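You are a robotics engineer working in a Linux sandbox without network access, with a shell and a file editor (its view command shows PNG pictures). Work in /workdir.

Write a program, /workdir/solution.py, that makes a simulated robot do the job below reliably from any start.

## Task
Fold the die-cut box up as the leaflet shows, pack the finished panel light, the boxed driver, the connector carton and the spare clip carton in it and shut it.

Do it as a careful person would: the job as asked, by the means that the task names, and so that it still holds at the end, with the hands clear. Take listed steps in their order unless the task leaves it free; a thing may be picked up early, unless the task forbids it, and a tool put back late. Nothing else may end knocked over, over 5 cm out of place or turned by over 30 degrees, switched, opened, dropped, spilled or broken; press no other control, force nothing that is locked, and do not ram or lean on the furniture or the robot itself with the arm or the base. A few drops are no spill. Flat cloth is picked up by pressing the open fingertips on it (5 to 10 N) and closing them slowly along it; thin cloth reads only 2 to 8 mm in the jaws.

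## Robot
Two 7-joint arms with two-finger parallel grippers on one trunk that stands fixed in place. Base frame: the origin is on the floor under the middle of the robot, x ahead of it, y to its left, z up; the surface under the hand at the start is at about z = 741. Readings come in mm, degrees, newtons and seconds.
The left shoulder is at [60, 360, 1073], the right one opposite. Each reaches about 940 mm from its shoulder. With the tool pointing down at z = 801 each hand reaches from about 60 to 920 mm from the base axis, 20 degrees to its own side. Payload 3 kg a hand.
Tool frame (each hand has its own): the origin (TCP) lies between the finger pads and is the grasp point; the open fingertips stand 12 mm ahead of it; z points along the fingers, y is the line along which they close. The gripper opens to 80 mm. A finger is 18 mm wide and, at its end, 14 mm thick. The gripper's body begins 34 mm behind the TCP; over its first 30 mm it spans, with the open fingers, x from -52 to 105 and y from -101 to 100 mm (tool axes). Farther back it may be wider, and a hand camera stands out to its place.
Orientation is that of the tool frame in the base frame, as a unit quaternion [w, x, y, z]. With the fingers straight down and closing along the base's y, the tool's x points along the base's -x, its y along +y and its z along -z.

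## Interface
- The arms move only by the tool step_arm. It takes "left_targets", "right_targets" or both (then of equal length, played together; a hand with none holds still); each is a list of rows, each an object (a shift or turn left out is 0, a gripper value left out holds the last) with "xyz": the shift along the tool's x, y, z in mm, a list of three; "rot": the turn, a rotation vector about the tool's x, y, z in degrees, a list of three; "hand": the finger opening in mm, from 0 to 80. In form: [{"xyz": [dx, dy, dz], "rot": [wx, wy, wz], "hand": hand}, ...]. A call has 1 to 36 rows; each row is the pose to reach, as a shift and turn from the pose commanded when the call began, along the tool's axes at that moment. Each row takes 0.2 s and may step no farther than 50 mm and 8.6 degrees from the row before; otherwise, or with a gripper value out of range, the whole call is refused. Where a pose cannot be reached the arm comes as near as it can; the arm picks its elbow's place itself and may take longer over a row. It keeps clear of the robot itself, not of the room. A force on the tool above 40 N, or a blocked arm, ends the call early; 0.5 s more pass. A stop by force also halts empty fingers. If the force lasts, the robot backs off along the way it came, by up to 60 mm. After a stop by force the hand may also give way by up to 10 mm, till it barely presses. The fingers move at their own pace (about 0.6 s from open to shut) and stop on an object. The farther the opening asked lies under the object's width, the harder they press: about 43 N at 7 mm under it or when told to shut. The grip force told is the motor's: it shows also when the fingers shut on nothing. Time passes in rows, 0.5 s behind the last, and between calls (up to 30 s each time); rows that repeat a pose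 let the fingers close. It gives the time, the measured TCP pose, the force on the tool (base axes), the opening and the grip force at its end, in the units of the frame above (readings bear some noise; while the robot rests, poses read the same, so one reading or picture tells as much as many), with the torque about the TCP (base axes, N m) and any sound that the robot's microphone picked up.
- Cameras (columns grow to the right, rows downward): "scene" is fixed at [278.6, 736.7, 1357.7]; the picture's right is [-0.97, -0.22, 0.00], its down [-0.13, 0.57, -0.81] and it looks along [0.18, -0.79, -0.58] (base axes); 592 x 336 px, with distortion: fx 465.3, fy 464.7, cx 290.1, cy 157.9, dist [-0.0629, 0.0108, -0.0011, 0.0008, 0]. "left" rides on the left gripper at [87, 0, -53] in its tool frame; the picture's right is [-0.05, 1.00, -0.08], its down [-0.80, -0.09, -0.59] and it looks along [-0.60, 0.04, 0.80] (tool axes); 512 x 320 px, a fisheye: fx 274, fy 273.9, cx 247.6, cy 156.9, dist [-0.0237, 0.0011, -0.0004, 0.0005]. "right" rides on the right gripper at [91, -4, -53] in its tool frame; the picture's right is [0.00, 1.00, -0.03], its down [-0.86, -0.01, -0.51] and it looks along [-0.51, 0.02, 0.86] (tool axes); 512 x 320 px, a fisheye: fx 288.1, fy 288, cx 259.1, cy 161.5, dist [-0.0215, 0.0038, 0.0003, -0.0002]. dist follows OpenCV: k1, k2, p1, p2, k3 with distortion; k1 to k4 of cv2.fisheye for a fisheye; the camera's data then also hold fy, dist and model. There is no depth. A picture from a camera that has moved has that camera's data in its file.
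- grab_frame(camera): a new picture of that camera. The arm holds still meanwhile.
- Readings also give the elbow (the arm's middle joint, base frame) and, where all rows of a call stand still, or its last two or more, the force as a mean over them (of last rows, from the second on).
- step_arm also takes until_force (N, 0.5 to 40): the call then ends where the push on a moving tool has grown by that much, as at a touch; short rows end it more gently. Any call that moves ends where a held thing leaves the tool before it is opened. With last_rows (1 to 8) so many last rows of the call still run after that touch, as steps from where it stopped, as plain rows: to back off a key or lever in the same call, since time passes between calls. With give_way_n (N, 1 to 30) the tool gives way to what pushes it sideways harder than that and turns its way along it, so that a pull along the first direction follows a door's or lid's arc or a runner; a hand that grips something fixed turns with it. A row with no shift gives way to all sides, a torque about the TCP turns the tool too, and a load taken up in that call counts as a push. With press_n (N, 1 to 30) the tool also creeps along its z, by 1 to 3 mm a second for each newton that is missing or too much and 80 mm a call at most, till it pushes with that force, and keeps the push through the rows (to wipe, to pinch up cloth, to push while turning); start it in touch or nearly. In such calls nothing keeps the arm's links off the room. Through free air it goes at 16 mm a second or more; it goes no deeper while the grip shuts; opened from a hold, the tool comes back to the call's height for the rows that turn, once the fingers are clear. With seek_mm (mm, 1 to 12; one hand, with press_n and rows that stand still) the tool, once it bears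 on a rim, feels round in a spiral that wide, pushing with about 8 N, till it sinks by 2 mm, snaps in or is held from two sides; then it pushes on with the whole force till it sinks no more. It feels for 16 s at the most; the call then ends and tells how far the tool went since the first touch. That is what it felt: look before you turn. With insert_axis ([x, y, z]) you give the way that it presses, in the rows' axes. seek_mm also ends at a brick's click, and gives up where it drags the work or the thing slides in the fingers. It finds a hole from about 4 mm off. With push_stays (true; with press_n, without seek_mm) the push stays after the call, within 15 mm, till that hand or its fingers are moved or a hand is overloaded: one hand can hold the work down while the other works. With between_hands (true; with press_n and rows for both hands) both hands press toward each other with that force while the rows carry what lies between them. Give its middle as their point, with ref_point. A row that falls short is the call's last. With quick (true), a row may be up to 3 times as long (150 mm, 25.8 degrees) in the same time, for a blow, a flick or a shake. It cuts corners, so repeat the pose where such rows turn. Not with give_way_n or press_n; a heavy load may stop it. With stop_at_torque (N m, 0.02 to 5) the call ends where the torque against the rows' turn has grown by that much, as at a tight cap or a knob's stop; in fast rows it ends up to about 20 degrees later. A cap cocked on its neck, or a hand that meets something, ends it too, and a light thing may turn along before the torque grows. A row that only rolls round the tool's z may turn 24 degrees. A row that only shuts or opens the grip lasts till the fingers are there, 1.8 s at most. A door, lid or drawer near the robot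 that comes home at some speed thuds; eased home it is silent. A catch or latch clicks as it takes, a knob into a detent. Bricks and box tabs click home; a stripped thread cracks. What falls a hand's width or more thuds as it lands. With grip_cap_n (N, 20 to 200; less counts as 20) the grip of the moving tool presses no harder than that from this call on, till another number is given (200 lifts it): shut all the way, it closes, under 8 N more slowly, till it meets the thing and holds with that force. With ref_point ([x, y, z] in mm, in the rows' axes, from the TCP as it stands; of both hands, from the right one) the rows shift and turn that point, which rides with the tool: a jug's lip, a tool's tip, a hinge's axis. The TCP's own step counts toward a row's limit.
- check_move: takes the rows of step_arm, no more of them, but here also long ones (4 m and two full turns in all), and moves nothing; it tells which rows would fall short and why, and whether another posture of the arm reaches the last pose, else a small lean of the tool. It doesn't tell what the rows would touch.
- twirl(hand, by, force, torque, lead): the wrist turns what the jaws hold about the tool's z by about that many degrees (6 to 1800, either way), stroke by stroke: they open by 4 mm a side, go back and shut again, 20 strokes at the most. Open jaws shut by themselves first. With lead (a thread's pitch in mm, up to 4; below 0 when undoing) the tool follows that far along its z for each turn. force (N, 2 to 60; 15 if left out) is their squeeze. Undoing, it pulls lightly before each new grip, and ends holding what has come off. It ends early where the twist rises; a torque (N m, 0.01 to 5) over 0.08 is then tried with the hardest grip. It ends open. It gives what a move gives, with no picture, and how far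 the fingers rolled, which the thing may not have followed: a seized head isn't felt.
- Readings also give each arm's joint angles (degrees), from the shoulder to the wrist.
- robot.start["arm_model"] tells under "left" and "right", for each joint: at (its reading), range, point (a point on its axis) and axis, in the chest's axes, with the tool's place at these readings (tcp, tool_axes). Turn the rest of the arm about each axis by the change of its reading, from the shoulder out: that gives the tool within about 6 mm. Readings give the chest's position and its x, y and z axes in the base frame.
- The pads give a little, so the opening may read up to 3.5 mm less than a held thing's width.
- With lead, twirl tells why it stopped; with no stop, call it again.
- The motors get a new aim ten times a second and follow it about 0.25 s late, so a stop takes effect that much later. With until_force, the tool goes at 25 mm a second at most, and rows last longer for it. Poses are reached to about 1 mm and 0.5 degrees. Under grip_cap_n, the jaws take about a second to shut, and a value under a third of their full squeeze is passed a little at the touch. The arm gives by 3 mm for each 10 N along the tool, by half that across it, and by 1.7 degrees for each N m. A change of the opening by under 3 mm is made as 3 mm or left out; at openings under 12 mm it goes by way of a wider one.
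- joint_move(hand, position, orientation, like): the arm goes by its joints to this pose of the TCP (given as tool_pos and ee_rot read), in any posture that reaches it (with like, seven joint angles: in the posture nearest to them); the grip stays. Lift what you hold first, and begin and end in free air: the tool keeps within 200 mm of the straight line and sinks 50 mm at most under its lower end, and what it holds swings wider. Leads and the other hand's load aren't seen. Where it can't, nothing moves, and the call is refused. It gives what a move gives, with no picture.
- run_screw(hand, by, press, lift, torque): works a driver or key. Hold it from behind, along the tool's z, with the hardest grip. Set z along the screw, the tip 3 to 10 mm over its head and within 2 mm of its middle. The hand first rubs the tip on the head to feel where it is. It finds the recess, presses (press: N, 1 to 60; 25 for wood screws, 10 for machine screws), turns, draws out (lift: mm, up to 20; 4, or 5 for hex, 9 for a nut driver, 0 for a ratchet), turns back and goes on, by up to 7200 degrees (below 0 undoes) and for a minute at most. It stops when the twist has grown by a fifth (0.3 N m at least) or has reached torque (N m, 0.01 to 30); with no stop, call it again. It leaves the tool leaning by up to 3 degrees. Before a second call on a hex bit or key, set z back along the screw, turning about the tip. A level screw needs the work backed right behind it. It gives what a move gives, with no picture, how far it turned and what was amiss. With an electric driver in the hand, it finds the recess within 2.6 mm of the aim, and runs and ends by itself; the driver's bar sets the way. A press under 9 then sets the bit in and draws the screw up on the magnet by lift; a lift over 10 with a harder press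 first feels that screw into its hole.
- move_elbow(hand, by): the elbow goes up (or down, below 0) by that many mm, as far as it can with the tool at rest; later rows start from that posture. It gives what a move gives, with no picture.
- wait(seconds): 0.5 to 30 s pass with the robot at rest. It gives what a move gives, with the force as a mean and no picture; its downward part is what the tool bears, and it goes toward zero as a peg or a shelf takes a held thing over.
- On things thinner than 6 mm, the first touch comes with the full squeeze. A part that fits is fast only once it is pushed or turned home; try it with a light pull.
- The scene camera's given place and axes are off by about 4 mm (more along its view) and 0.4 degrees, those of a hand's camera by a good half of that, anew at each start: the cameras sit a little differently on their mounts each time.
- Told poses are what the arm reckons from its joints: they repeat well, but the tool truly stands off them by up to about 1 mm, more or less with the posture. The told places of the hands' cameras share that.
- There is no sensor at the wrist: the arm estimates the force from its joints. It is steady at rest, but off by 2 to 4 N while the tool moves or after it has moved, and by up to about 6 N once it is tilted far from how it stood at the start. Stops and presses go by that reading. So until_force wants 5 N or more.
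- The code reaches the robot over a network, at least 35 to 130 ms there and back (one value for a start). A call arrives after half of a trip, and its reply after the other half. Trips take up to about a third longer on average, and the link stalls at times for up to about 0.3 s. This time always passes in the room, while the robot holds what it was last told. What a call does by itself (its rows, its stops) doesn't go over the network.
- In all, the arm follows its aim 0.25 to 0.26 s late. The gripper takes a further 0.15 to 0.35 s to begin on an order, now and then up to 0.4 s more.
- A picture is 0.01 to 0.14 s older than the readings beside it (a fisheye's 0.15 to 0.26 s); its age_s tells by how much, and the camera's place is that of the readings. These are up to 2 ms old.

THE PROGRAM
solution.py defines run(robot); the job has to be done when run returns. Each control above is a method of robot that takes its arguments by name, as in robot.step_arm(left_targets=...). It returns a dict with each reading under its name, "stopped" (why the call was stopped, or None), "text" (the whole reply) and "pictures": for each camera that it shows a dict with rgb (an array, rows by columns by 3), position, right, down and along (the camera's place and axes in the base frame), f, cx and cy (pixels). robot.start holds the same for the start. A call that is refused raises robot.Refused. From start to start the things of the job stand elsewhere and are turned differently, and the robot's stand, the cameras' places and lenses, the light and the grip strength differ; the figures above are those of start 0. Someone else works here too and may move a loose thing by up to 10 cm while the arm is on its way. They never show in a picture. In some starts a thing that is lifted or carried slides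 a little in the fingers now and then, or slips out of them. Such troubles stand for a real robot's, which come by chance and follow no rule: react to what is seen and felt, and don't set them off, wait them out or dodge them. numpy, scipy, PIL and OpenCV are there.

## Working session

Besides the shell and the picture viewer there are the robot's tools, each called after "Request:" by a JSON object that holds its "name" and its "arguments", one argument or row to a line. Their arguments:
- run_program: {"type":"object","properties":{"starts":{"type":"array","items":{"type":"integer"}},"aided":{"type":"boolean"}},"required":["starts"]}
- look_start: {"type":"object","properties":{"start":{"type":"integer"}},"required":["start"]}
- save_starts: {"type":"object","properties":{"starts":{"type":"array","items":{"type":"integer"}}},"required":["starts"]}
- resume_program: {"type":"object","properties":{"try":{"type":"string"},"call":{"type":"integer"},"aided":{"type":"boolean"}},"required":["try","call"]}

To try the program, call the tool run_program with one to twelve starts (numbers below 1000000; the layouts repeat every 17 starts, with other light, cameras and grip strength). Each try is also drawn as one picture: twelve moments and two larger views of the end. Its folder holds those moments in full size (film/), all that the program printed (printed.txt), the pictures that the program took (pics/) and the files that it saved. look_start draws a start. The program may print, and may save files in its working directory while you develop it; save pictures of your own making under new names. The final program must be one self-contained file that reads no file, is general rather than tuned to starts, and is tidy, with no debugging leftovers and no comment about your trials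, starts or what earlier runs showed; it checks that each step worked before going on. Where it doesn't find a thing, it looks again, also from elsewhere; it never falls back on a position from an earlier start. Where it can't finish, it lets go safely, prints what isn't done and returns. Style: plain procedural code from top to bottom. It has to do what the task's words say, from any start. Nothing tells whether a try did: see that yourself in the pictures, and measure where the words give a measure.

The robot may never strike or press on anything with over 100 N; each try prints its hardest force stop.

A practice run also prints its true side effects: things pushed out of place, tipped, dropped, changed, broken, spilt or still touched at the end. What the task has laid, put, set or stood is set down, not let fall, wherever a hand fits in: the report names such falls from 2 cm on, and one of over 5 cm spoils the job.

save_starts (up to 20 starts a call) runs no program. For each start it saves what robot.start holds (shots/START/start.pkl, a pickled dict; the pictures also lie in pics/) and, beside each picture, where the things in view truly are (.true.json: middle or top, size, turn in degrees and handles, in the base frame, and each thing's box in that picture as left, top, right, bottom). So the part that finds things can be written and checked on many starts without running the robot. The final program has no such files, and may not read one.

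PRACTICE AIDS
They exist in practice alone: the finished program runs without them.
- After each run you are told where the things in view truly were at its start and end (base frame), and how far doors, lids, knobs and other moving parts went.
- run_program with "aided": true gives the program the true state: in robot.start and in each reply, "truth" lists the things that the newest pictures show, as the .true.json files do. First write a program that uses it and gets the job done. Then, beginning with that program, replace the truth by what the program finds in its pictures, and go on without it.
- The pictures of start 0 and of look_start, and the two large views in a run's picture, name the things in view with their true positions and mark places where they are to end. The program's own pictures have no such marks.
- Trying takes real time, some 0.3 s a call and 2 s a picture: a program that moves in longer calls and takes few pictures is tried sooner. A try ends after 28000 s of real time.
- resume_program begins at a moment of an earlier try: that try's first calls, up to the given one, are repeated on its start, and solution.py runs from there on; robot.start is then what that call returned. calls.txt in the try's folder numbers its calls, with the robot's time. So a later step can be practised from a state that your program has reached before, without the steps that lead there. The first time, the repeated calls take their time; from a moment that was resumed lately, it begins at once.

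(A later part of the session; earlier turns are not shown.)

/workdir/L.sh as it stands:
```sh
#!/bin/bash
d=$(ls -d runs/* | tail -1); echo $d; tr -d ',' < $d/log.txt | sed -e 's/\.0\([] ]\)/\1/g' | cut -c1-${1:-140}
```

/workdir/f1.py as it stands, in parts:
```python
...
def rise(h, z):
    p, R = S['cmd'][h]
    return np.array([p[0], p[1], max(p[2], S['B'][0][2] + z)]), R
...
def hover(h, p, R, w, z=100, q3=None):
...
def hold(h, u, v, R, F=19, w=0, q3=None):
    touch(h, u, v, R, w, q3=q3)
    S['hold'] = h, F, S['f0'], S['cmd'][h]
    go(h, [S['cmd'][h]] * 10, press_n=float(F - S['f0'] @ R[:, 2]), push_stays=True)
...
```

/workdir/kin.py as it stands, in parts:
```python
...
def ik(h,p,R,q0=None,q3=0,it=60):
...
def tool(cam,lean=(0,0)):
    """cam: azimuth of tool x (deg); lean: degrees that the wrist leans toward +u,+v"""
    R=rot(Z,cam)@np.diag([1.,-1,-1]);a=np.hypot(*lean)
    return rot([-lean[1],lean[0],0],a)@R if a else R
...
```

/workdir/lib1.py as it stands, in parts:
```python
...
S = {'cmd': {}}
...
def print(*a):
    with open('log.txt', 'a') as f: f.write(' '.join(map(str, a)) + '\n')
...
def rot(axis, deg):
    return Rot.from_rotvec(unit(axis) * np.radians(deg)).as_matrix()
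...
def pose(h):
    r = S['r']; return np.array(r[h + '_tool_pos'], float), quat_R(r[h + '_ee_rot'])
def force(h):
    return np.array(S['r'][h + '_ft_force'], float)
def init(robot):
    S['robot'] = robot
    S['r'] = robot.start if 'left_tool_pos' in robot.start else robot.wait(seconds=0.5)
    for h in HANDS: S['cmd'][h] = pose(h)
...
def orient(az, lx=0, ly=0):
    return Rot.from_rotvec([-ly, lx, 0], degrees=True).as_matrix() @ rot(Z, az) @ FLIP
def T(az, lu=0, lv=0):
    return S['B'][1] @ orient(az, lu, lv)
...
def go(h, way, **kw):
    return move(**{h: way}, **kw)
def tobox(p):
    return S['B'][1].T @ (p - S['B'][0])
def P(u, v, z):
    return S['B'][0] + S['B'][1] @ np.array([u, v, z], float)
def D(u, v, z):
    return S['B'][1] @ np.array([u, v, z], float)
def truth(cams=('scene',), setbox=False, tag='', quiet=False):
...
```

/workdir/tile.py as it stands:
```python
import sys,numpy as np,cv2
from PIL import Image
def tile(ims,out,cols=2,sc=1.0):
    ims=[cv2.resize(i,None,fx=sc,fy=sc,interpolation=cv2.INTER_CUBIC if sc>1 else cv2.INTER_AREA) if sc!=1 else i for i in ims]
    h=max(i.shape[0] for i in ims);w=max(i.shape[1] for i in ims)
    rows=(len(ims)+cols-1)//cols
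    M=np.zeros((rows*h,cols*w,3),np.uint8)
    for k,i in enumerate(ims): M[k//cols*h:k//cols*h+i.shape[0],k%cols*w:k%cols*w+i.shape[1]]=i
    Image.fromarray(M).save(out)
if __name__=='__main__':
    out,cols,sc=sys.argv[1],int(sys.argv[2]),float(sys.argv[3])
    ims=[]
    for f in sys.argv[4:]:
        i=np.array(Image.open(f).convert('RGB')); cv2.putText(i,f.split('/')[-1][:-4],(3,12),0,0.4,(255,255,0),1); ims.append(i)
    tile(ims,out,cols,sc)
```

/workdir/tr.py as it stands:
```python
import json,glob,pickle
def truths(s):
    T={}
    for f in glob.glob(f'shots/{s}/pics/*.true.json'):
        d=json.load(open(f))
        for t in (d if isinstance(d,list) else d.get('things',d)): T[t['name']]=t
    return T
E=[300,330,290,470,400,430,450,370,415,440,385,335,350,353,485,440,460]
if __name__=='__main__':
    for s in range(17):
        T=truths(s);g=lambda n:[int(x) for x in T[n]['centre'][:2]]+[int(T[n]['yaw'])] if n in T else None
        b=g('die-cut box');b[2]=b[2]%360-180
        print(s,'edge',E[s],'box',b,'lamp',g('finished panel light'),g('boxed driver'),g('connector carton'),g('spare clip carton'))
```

```bash
cd /workdir && ./L.sh 150; python tile.py v/a.png 2 1.3 $(ls runs/056_start12/pics/*left.png | tail -3) $(ls runs/056_start12/pics/*scene.png | tail -1)
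```

```text
runs/056_start12
elbow left -5.1 -2.4
#5 513s l [-50.3 -229.2 17.1] e [2 -2.1 -2.3] 0.1 F [-6 6 18] w 0 21 o [-1 -2 1] 
elbow right 20.6 32.9
#10 523s r [126.1 -263 14.9] e [3.9 -1 0.4] 0.7 F [11 -1 0] w 62 5 o [-6 5 18] 
#11 524s r [124.2 -263.9 16] e [6 -1.9 1.5] 1 F [16 -2 0] w 63 8 o [-7 4 18] 
#12 526s r [121.7 -264.9 16.3] e [7.6 -2.9 1.8] 1.3 F [19 -4 -1] w 64 10 o [-10 4 17] 
#13 530s r [96.5 -262.2 45.9] e [-0.7 -0.2 -0.3] 0.5 F [0 -1 0] w 60.4 0 o [-7 4 18] 
#15 536s r [122.4 -262.6 17.8] e [6.7 -0.6 3.3] 0.8 F [16 -3 3] w 63.4 8 o [-7 3 19] 
#16 538s r [120.4 -263.6 19] e [8.7 -1.6 4.5] 1.2 F [19 -2 5] w 63 9 o [-9 4 18] 
#17 539s r [118.4 -264.1 20.2] e [9.2 -2.1 5.7] 1.4 F [23 -3 6] w 63.7 11 o [-11 3 18] 
#18 543s r [92.4 -263 46.2] e [0.2 -1 0] 0.4 F [5 -3 2] w 70.6 4 o [-10 3 18] 
#19 545s r [92 -266.7 46] e [0.8 -0.6 0.2] 0.6 F [4 0 1] w 32.7 3 o [-9 3 18] 
#21 TRUTH free lBaEa=90 lLiWi=47 lSi=89 rBaEa=89 rLiWi=86 rSi=90 [([507 65 733] 169 0)]
#23 554s r [97.6 -273.2 24.1] e [2 0.8 2.1] 0.4 F [6 -2 5] w 0 22 o [-8 2 19] 
#24 TRUTH held InWa=96 lBaEa=90 lLiWi=167 lSi=89 rBaEa=89 rLiWi=86 rSi=90 [([507 65 733] 169 0)]
#26 TRUTH free InWa=96 lBaEa=90 lLiWi=86 lSi=89 rBaEa=89 rLiWi=86 rSi=90 [([507 65 733] 169 0)]
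#31 TRUTH  FrWa=90 InWa=96 WaTo=84 lBaEa=90 lSi=89 rBaEa=89 rFrEa=90 rLiWi=86 rSi=90 [([508 66 733] 169 0)]
#32 563s l [-33 131.3 319.4] e [-0.3 0.1 0.4] 0.4 F [0 -1 -1] w 0 21 o [0 -3 0] 
#33 TRUTH  FrWa=90 InWa=96 WaTo=84 lLiWi=86 rLiWi=86 rSi=90 [([508 66 733] 169 0)]
#34 565s l [-48 314.2 289.4] e [-0.3 0.6 0.4] 0.3 F [0 -2 0] w 0 21 o [0 -2 0] 
#35 TRUTH  FrWa=90 InWa=96 WaTo=84 lBaEa=90 lLiWi=86 rLiWi=86 [([508 66 733] 169 0)]
#36 568s l [-67 409.3 268.7] e [-0.6 -0.5 -0.3] 0.1 F [0 -2 0] w 0 21 o [0 -1 1] 
#37 TRUTH  FrWa=90 InWa=96 WaTo=84 lBaEa=90 lLiWi=86 rLiWi=86 [([508 66 733] 169 0)]
```

View /workdir/v/a.png

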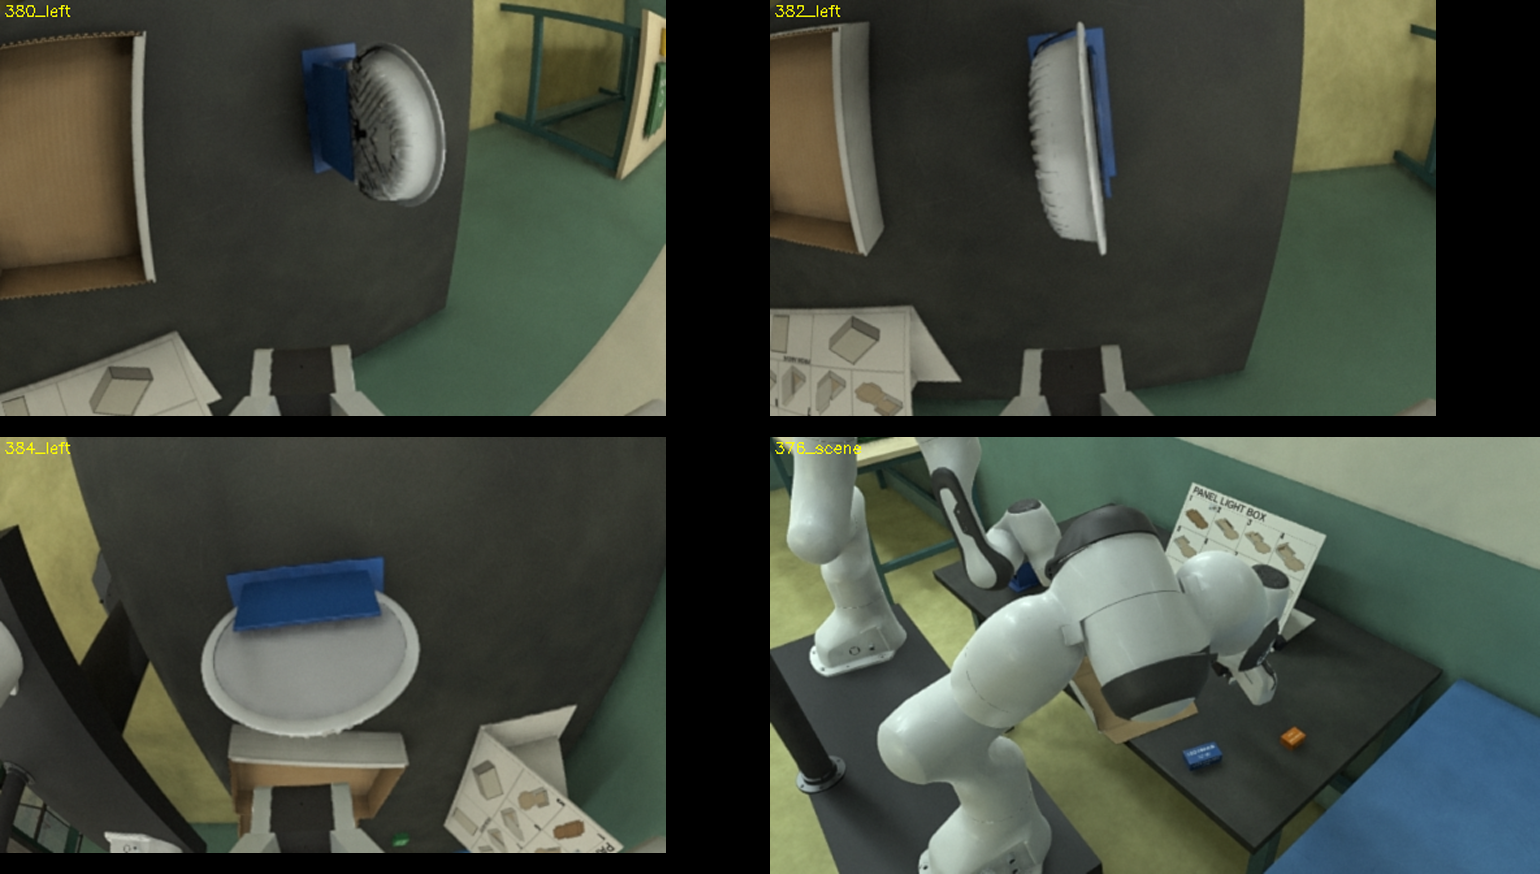

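```bash
cd /workdir
cat > m.py <<'EOF'

def run(robot):
    init(robot)
    S['B'] = (np.array([506, 70, 731.0]), rot(Z, -9))
    S['n'] = 0
    h, w = 'right', 0
    out = D(1, 0, 0)
    R = T(360, -2, 0)
    corner = np.array([-9, 0, 12.4])
    e = P(157.5, -262, 0)
    at = lambda x, z: (e - out * x + Z * z - R @ corner + D(0, 0.15 * np.clip(x, 0, 14), 0), R, w)
    hover(h, *at(-5, 7), 90, 38)
    go(h, [at(-5, 7)] * 3)
    f0 = force(h)
    go(h, [at(-5, -5)], until_force=5, step=1.5)
    e[2] = (pose(h)[0] + pose(h)[1] @ corner)[2]
    d = 6
    go(h, [at(-4, -3)], step=0.8)
    for i in range(6):
        r = go(h, [at(d, -3)], step=1.2)
        if (force(h) - f0) @ out > 17: break
        d += 2
    for z in (-1, 2, 5, 8, 11, 14, 16, 18, 20, 22, 24, 26, 28, 30):
        r = go(h, [at(d + 42.5 - np.sqrt(42.5 ** 2 - z ** 2), z)], step=2, quiet=2)
        print(z, np.round(S['B'][1].T @ (force(h) - f0), 1), np.round(S['B'][1].T @ (pose(h)[0] + pose(h)[1] @ corner - e), 1))
        if (force(h) - f0) @ out < 3: break
    truth((h,))
EOF
cat lib1.py f1.py f2.py f3.py m.py > solution.py
```

```text
(no output)
```

Request:
{"name": "resume_program", "arguments": {
  "try": "055_start12",
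  "call": 295,
  "aided": true
}}

```text
start 12: the program ran to its end; ended at 527 s after 13 calls; force stops 0; side effects: pz box lid is still touched; picture: runs/057_start12/film.png
truly, at the start (base frame, mm): die-cut box middle [546.0, 13.0, 733.0], turned 170.0 degrees; finished panel light middle [522.0, 382.0, 820.0], turned 4.0 degrees; die-cut box inside top [545.0, 11.0, 734.0], turned 170.0 degrees; boxed driver middle [453.0, -428.0, 742.0], turned -17.0 degrees; connector carton middle [631.0, -510.0, 741.0], turned -179.0 degrees; spare clip carton middle [709.0, -329.0, 741.0], turned -95.0 degrees; die-cut box right side middle [402.0, 37.0, 733.0], turned to 0.0 degrees (shut 90.0, open 0.0); die-cut box right front ear middle [423.0, 159.0, 733.0], turned to 0.0 degrees (shut 90.0, open 0.0); die-cut box front wall middle [567.0, 135.0, 733.0], turned to -0.0 degrees (shut 90.0, open 0.0); die-cut box wall top middle [572.0, 165.0, 733.0], turned to -0.0 degrees (shut 90.0, open 0.0); die-cut box inner wall middle [577.0, 194.0, 733.0], turned to -0.0 degrees (shut 90.0, open 0.0); die-cut box right back ear middle [381.0, -85.0, 733.0], turned to 0.0 degrees (shut 90.0, open 0.0); die-cut box back wall middle [525.0, -110.0, 733.0], turned to -0.0 degrees (shut 90.0, open 0.0); die-cut box lid middle [505.0, -227.0, 733.0], turned to 0.0 degrees (shut 90.0, open 0.0); die-cut box lid flap middle [486.0, -340.0, 733.0], turned to 0.0 degrees (shut 90.0, open 0.0); spring clip middle [450.0, 371.0, 819.0], turned to -0.0 degrees (shut 0.0, open 140.0)
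truly, at the end (base frame, mm): die-cut box middle [504.0, 67.0, 733.0], turned 170.0 degrees; finished panel light middle [522.0, 382.0, 820.0], turned 4.0 degrees; die-cut box inside top [504.0, 65.0, 734.0], turned 170.0 degrees; boxed driver middle [453.0, -428.0, 742.0], turned -17.0 degrees; connector carton middle [631.0, -510.0, 741.0], turned -179.0 degrees; spare clip carton middle [709.0, -329.0, 741.0], turned -95.0 degrees; die-cut box left lid wing middle [597.0, -200.0, 733.0], turned to 0.2 degrees (shut 90.0, open 0.0); die-cut box lid middle [463.0, -173.0, 733.0], turned to 0.0 degrees (shut 90.0, open 0.0); die-cut box right lid wing middle [348.0, -157.0, 754.0], turned to 86.5 degrees (shut 90.0, open 0.0); die-cut box back wall middle [483.0, -56.0, 733.0], turned to -0.0 degrees (shut 90.0, open 0.0); die-cut box lid flap middle [444.0, -286.0, 733.0], turned to 0.0 degrees (shut 90.0, open 0.0); die-cut box right back ear middle [399.0, -12.0, 759.0], turned to 88.6 degrees (shut 90.0, open 0.0); die-cut box left back ear middle [578.0, -42.0, 760.0], turned to 89.7 degrees (shut 90.0, open 0.0); die-cut box right side middle [386.0, 87.0, 759.0], turned to 89.8 degrees (shut 90.0, open 0.0); die-cut box left side middle [623.0, 46.0, 759.0], turned to 88.9 degrees (shut 90.0, open 0.0); box leaflet middle [891.0, -66.0, 864.0], turned -84.0 degrees
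truly, parts that move: die-cut box right side turns from 90 (shut) to 0 (open) degrees: 0 at the start, 0 to 89.8 on the way, 89.8 at the end; die-cut box right front ear turns from 90 (shut) to 0 (open) degrees: 0 at the start, 0 to 0 on the way, 0 at the end; die-cut box front wall turns from 90 (shut) to 0 (open) degrees: -0 at the start, -0 to -0 on the way, -0 at the end; die-cut box wall top turns from 90 (shut) to 0 (open) degrees: -0 at the start, -0 to 83.5 on the way, 83.5 at the end; die-cut box inner wall turns from 90 (shut) to 0 (open) degrees: -0 at the start, -0 to 95.6 on the way, 95.6 at the end; die-cut box right back ear turns from 90 (shut) to 0 (open) degrees: 0 at the start, 0 to 88.6 on the way, 88.6 at the end; die-cut box back wall turns from 90 (shut) to 0 (open) degrees: -0 at the start, -0 to -0 on the way, -0 at the end; die-cut box lid turns from 90 (shut) to 0 (open) degrees: 0 at the start, 0 to 0 on the way, 0 at the end
```

```bash
cd /workdir && ./L.sh 150
```

```text
runs/057_start12
#3 516s r [170.6 -261.6 19.3] e [-0.4 0.4 -0.4] 0.2 F [-2 -1 0] w 0 21 o [-4 4 19] 
#4 518s r [170.5 -262.2 13.2] e [-0.6 -0.2 5.5] 0.2 F [-1 -1 0] w 0 21 o [-4 4 19] touch
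#5 519s r [170.5 -262.1 13] e [0.4 -0.1 2.8] 0.2 F [-2 -2 6] w 0 21 o [-4 4 19] 
#6 522s r [166.3 -261.3 13.1] e [6.3 -0.2 2.9] 0.6 F [11 -3 4] w 0 21 o [-4 4 19] 
#7 522s r [165.5 -261.9 13.1] e [7.5 -1.1 2.9] 0.8 F [14 -3 3] w 0 21 o [-5 4 19] 
#8 523s r [164.5 -262.4 13.1] e [8.4 -1.9 2.9] 0.9 F [16 -5 3] w 0 21 o [-7 3 18] 
-1 [17.9 -3.6 -1. ] [-2.4 -0.3  0.3]
2 [18.  -3.1 -2. ] [-2.4 -0.4  3. ]
5 [18.7 -3.6 -0.7] [-2.9  0.   6.5]
8 [-0.5  2.5 -0.4] [-10.4   2.3   7.7]
#13 TRUTH  lBaEa=90 lSi=89 rBaEa=89 rLiWi=86 rSi=90 [([504 67 733] 170 0)]
```

```bash
cd /workdir
cat > f4.py <<'EOF'

def pack_lamp(c, yaw):
    h = 'left'
    hold('right', 0, -190, T(270), 12, q3=10)
    R = orient(180 + yaw)
    g = np.array(c) + Z * 58
    go(h, [rise(h, 260), (g + Z * 90, R, 70), (g, R, 70)], step=25, free=True)
    f0 = force(h)
    go(h, [(g, R, 0)] * 6, grip_cap_n=200)
    go(h, [(g + Z * 85, R, 0)] + [(g + Z * 85, R, 0)] * 3, step=10)
    print(force(h) - f0, [t for n, t in truth((h,), quiet=True).items() if 'light' in n])
    a = 35
    al, n = np.array([0, np.cos(np.radians(a)), np.sin(np.radians(a))]), np.array([0, -np.sin(np.radians(a)), np.cos(np.radians(a))])
    q = np.array([24, 89.3, 56.8]) + al * (58 - 29) + n * 18
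    R = T(0, 0, 90 - a)
    go(h, [(P(24, 120, 235), T(0)), (P(*q) + D(0, -2, 70), R), (P(*q) + D(0, -2, 10), R)])
    go(h, [(P(*q) + D(0, -2, -6), R)], until_force=5, step=1.5)
    lamp('down')
    p = S['cmd'][h][0]
    go(h, [(p, R, w) for w in (36, 38, 42, 46, 50, 54, 54, 54)])
    lamp('open')
    go(h, [(p + D(*al) * 55, R), (p + D(*al) * 55 + Z * 40, R)], step=12)
    lamp('free')

def lamp(tag):
    TT = truth(('left', 'right'), quiet=True)
    t = TT['finished panel light']
    print(tag, tobox(np.array(t['centre'])), t['yaw'], t['tilt'], t['foot_top_z'], TT['die-cut box']['centre'])
EOF
cat > m.py <<'EOF'

def run(robot):
    init(robot)
    S['B'] = (np.array([508, 66, 731.0]), rot(Z, -11))
    S['n'] = 0
    pack_lamp((522, 382, 820), 4)
    truth(('scene',))
EOF
cat lib1.py f1.py f2.py f3.py f4.py m.py > solution.py
python - <<'EOF'
from kin import *
from tr import truths
for s in range(17):
    T=truths(s); l=T['finished panel light']; c=T.get('spring clip'); f=T.get('box leaflet')
    print(s, l['tilt'], None if not c else (np.array(c['centre'])-l['centre']).tolist(), f and (f['centre'],f['yaw'],f['size']))
for c in ((480,20),(610,10),(565,-150)):
  for az in (0,180):
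    Q=rot(Z,-9);q,e=ik('left',np.array([*c,741])+Q@[24,103,88],Q@tool(az,(0,55)));print(c,az,q.round(),round(e))
EOF
```

```text
0 92 [-73.0, -1.0, -1.0] None
1 92 [72.0, -10.0, 0.0] None
2 92 [72.0, -10.0, 0.0] None
3 92 [72.0, -2.0, 0.0] None
4 92 [71.0, -13.0, 0.0] None
5 92 [-73.0, 2.0, 0.0] None
6 92 [73.0, -4.0, 0.0] None
7 92 [73.0, 1.0, 0.0] None
8 92 [72.0, -6.0, 0.0] None
9 92 [73.0, 1.0, 0.0] None
10 92 [-72.0, -8.0, -1.0] None
11 92 [72.0, -13.0, 0.0] None
12 92 [-72.0, -11.0, -1.0] None
13 92 [73.0, -3.0, -1.0] None
14 92 [-73.0, -7.0, 0.0] None
15 92 [-73.0, -2.0, 0.0] None
16 92 [72.0, -13.0, -1.0] None
(480, 20) 0 [  14.   26.    0.  129.   78.   57. -209.] 159
(480, 20) 180 [ 14.  26.   0. 129.  78.  57. -59.] 0
(610, 10) 0 [  11.   40.    0.  103.   69.   61. -209.] 95
(610, 10) 180 [ 11.  40.   0. 103.  69.  61. -47.] 0
(565, -150) 0 [  28.   42.    0.  101.   80.   52. -209.] 75
(565, -150) 180 [ 28.  42.   0. 101.  80.  52. -43.] 0
```

Request:
{"name": "resume_program", "arguments": {
  "try": "056_start12",
  "call": 327,
  "aided": true
}}

```text
start 12: the program ran to its end; ended at 603 s after 20 calls; force stops 0; side effects: pz box lid is still touched; picture: runs/058_start12/film.png
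truly, at the start (base frame, mm): die-cut box middle [546.0, 13.0, 733.0], turned 170.0 degrees; finished panel light middle [522.0, 382.0, 820.0], turned 4.0 degrees; die-cut box inside top [545.0, 11.0, 734.0], turned 170.0 degrees; boxed driver middle [453.0, -428.0, 742.0], turned -17.0 degrees; connector carton middle [631.0, -510.0, 741.0], turned -179.0 degrees; spare clip carton middle [709.0, -329.0, 741.0], turned -95.0 degrees; die-cut box right side middle [402.0, 37.0, 733.0], turned to 0.0 degrees (shut 90.0, open 0.0); die-cut box right front ear middle [423.0, 159.0, 733.0], turned to 0.0 degrees (shut 90.0, open 0.0); die-cut box front wall middle [567.0, 135.0, 733.0], turned to -0.0 degrees (shut 90.0, open 0.0); die-cut box wall top middle [572.0, 165.0, 733.0], turned to -0.0 degrees (shut 90.0, open 0.0); die-cut box inner wall middle [577.0, 194.0, 733.0], turned to -0.0 degrees (shut 90.0, open 0.0); die-cut box right back ear middle [381.0, -85.0, 733.0], turned to 0.0 degrees (shut 90.0, open 0.0); die-cut box back wall middle [525.0, -110.0, 733.0], turned to -0.0 degrees (shut 90.0, open 0.0); die-cut box lid middle [505.0, -227.0, 733.0], turned to 0.0 degrees (shut 90.0, open 0.0); die-cut box lid flap middle [486.0, -340.0, 733.0], turned to 0.0 degrees (shut 90.0, open 0.0); spring clip middle [450.0, 371.0, 819.0], turned to -0.0 degrees (shut 0.0, open 140.0)
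truly, at the end (base frame, mm): die-cut box middle [508.0, 66.0, 733.0], turned 169.0 degrees; finished panel light middle [543.0, 113.0, 784.0], turned 169.0 degrees; boxed driver middle [453.0, -428.0, 742.0], turned -17.0 degrees; connector carton middle [631.0, -510.0, 741.0], turned -179.0 degrees; spare clip carton middle [709.0, -329.0, 741.0], turned -95.0 degrees; die-cut box lid middle [462.0, -173.0, 733.0], turned to 0.0 degrees (shut 90.0, open 0.0); die-cut box back wall middle [485.0, -56.0, 733.0], turned to -0.0 degrees (shut 90.0, open 0.0); die-cut box wall top middle [525.0, 159.0, 786.0], turned to 83.5 degrees (shut 90.0, open 0.0); die-cut box right lid wing middle [348.0, -154.0, 754.0], turned to 86.5 degrees (shut 90.0, open 0.0); die-cut box left lid wing middle [576.0, -198.0, 754.0], turned to 86.3 degrees (shut 90.0, open 0.0); die-cut box right back ear middle [401.0, -10.0, 759.0], turned to 88.6 degrees (shut 90.0, open 0.0); die-cut box left back ear middle [579.0, -43.0, 760.0], turned to 89.7 degrees (shut 90.0, open 0.0); die-cut box front wall middle [526.0, 163.0, 759.0], turned to 89.5 degrees (shut 90.0, open 0.0); die-cut box inner wall middle [524.0, 156.0, 761.0], turned to 95.6 degrees (shut 90.0, open 0.0); spring clip middle [615.0, 102.0, 779.0], turned to -0.0 degrees (shut 0.0, open 140.0); die-cut box lid flap middle [441.0, -285.0, 733.0], turned to 0.0 degrees (shut 90.0, open 0.0)
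truly, parts that move: die-cut box right side turns from 90 (shut) to 0 (open) degrees: 0 at the start, 0 to 89.8 on the way, 89.8 at the end; die-cut box right front ear turns from 90 (shut) to 0 (open) degrees: 0 at the start, 0 to 0 on the way, 0 at the end; die-cut box front wall turns from 90 (shut) to 0 (open) degrees: -0 at the start, -0 to 89.5 on the way, 89.5 at the end; die-cut box wall top turns from 90 (shut) to 0 (open) degrees: -0 at the start, -0 to 83.5 on the way, 83.5 at the end; die-cut box inner wall turns from 90 (shut) to 0 (open) degrees: -0 at the start, -0 to 95.6 on the way, 95.6 at the end; die-cut box right back ear turns from 90 (shut) to 0 (open) degrees: 0 at the start, 0 to 88.6 on the way, 88.6 at the end; die-cut box back wall turns from 90 (shut) to 0 (open) degrees: -0 at the start, -0.1 to -0 on the way, -0 at the end; die-cut box lid turns from 90 (shut) to 0 (open) degrees: 0 at the start, 0 to 0 on the way, 0 at the end
```

```bash
cd /workdir && ./L.sh 250; python tile.py v/a.png 2 1.2 $(ls runs/058_start12/pics/*left.png | tail -4 | sed 3d) $(ls runs/058_start12/pics/*right.png | tail -1)
```

```text
runs/058_start12
elbow right 42.7 10.3
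#5 578s r [-0.1 -190.4 15.5] e [0.1 0 -0.1] 0.1 F [-3 -4 15] w 0 21 o [1 -1 0] 
#6 582s l [-46.6 312.6 147.1] e [-0 -0.3 0.1] 0.2 F [0 -1 0] w 70 0 o [-4 -4 15] 
#7 584s l [-46.3 312.9 147.2] e [0.3 0.1 0.2] 0.2 F [-1 -1 3] w 35.6 27 o [-3 -4 15] 
#8 587s l [-46.6 313.2 231.9] e [-0.1 0.3 -0.1] 0.2 F [0 -2 -1] w 35.6 27 o [-3 -5 15] 
[ 0.  -0.9 -1. ] [{'name': 'finished panel light' 'centre': [521 383 905] 'size': [170 170 36] 'yaw': 4 'tilt': 91 'foot_top_z': [819 990]}]
#10 595s l [24.7 100.6 97.1] e [0.7 -0.2 -1.1] 0.5 F [1 -1 -1] w 35.3 27 o [-2 -4 13] 
#11 598s l [24.6 101.4 85.3] e [0.6 0.6 3.1] 0.5 F [1 -1 -2] w 35.3 27 o [-2 -4 12] touch
down [25.4 52.8 53. ] 169 147 [723 846] [508 66 733]
#14 600s l [24.5 101.3 85.7] e [-0.1 -0 0.4] 0.5 F [1 -1 -2] w 54.5 0 o [-3 -4 13] 
open [25.4 52.8 53. ] 169 147 [723 845] [508 66 733]
#17 603s l [24 145.4 157.4] e [-0.6 -1 0.6] 0.5 F [2 -2 -1] w 54.5 0 o [-4 -5 15] 
free [25.4 52.8 53. ] 169 147 [723 845] [508 66 733]
#20 TRUTH  FrWa=90 InWa=96 WaTo=84 lBaEa=90 lLiWi=86 rBaEa=89 rLiWi=86 [([508 66 733] 169 0)]
```

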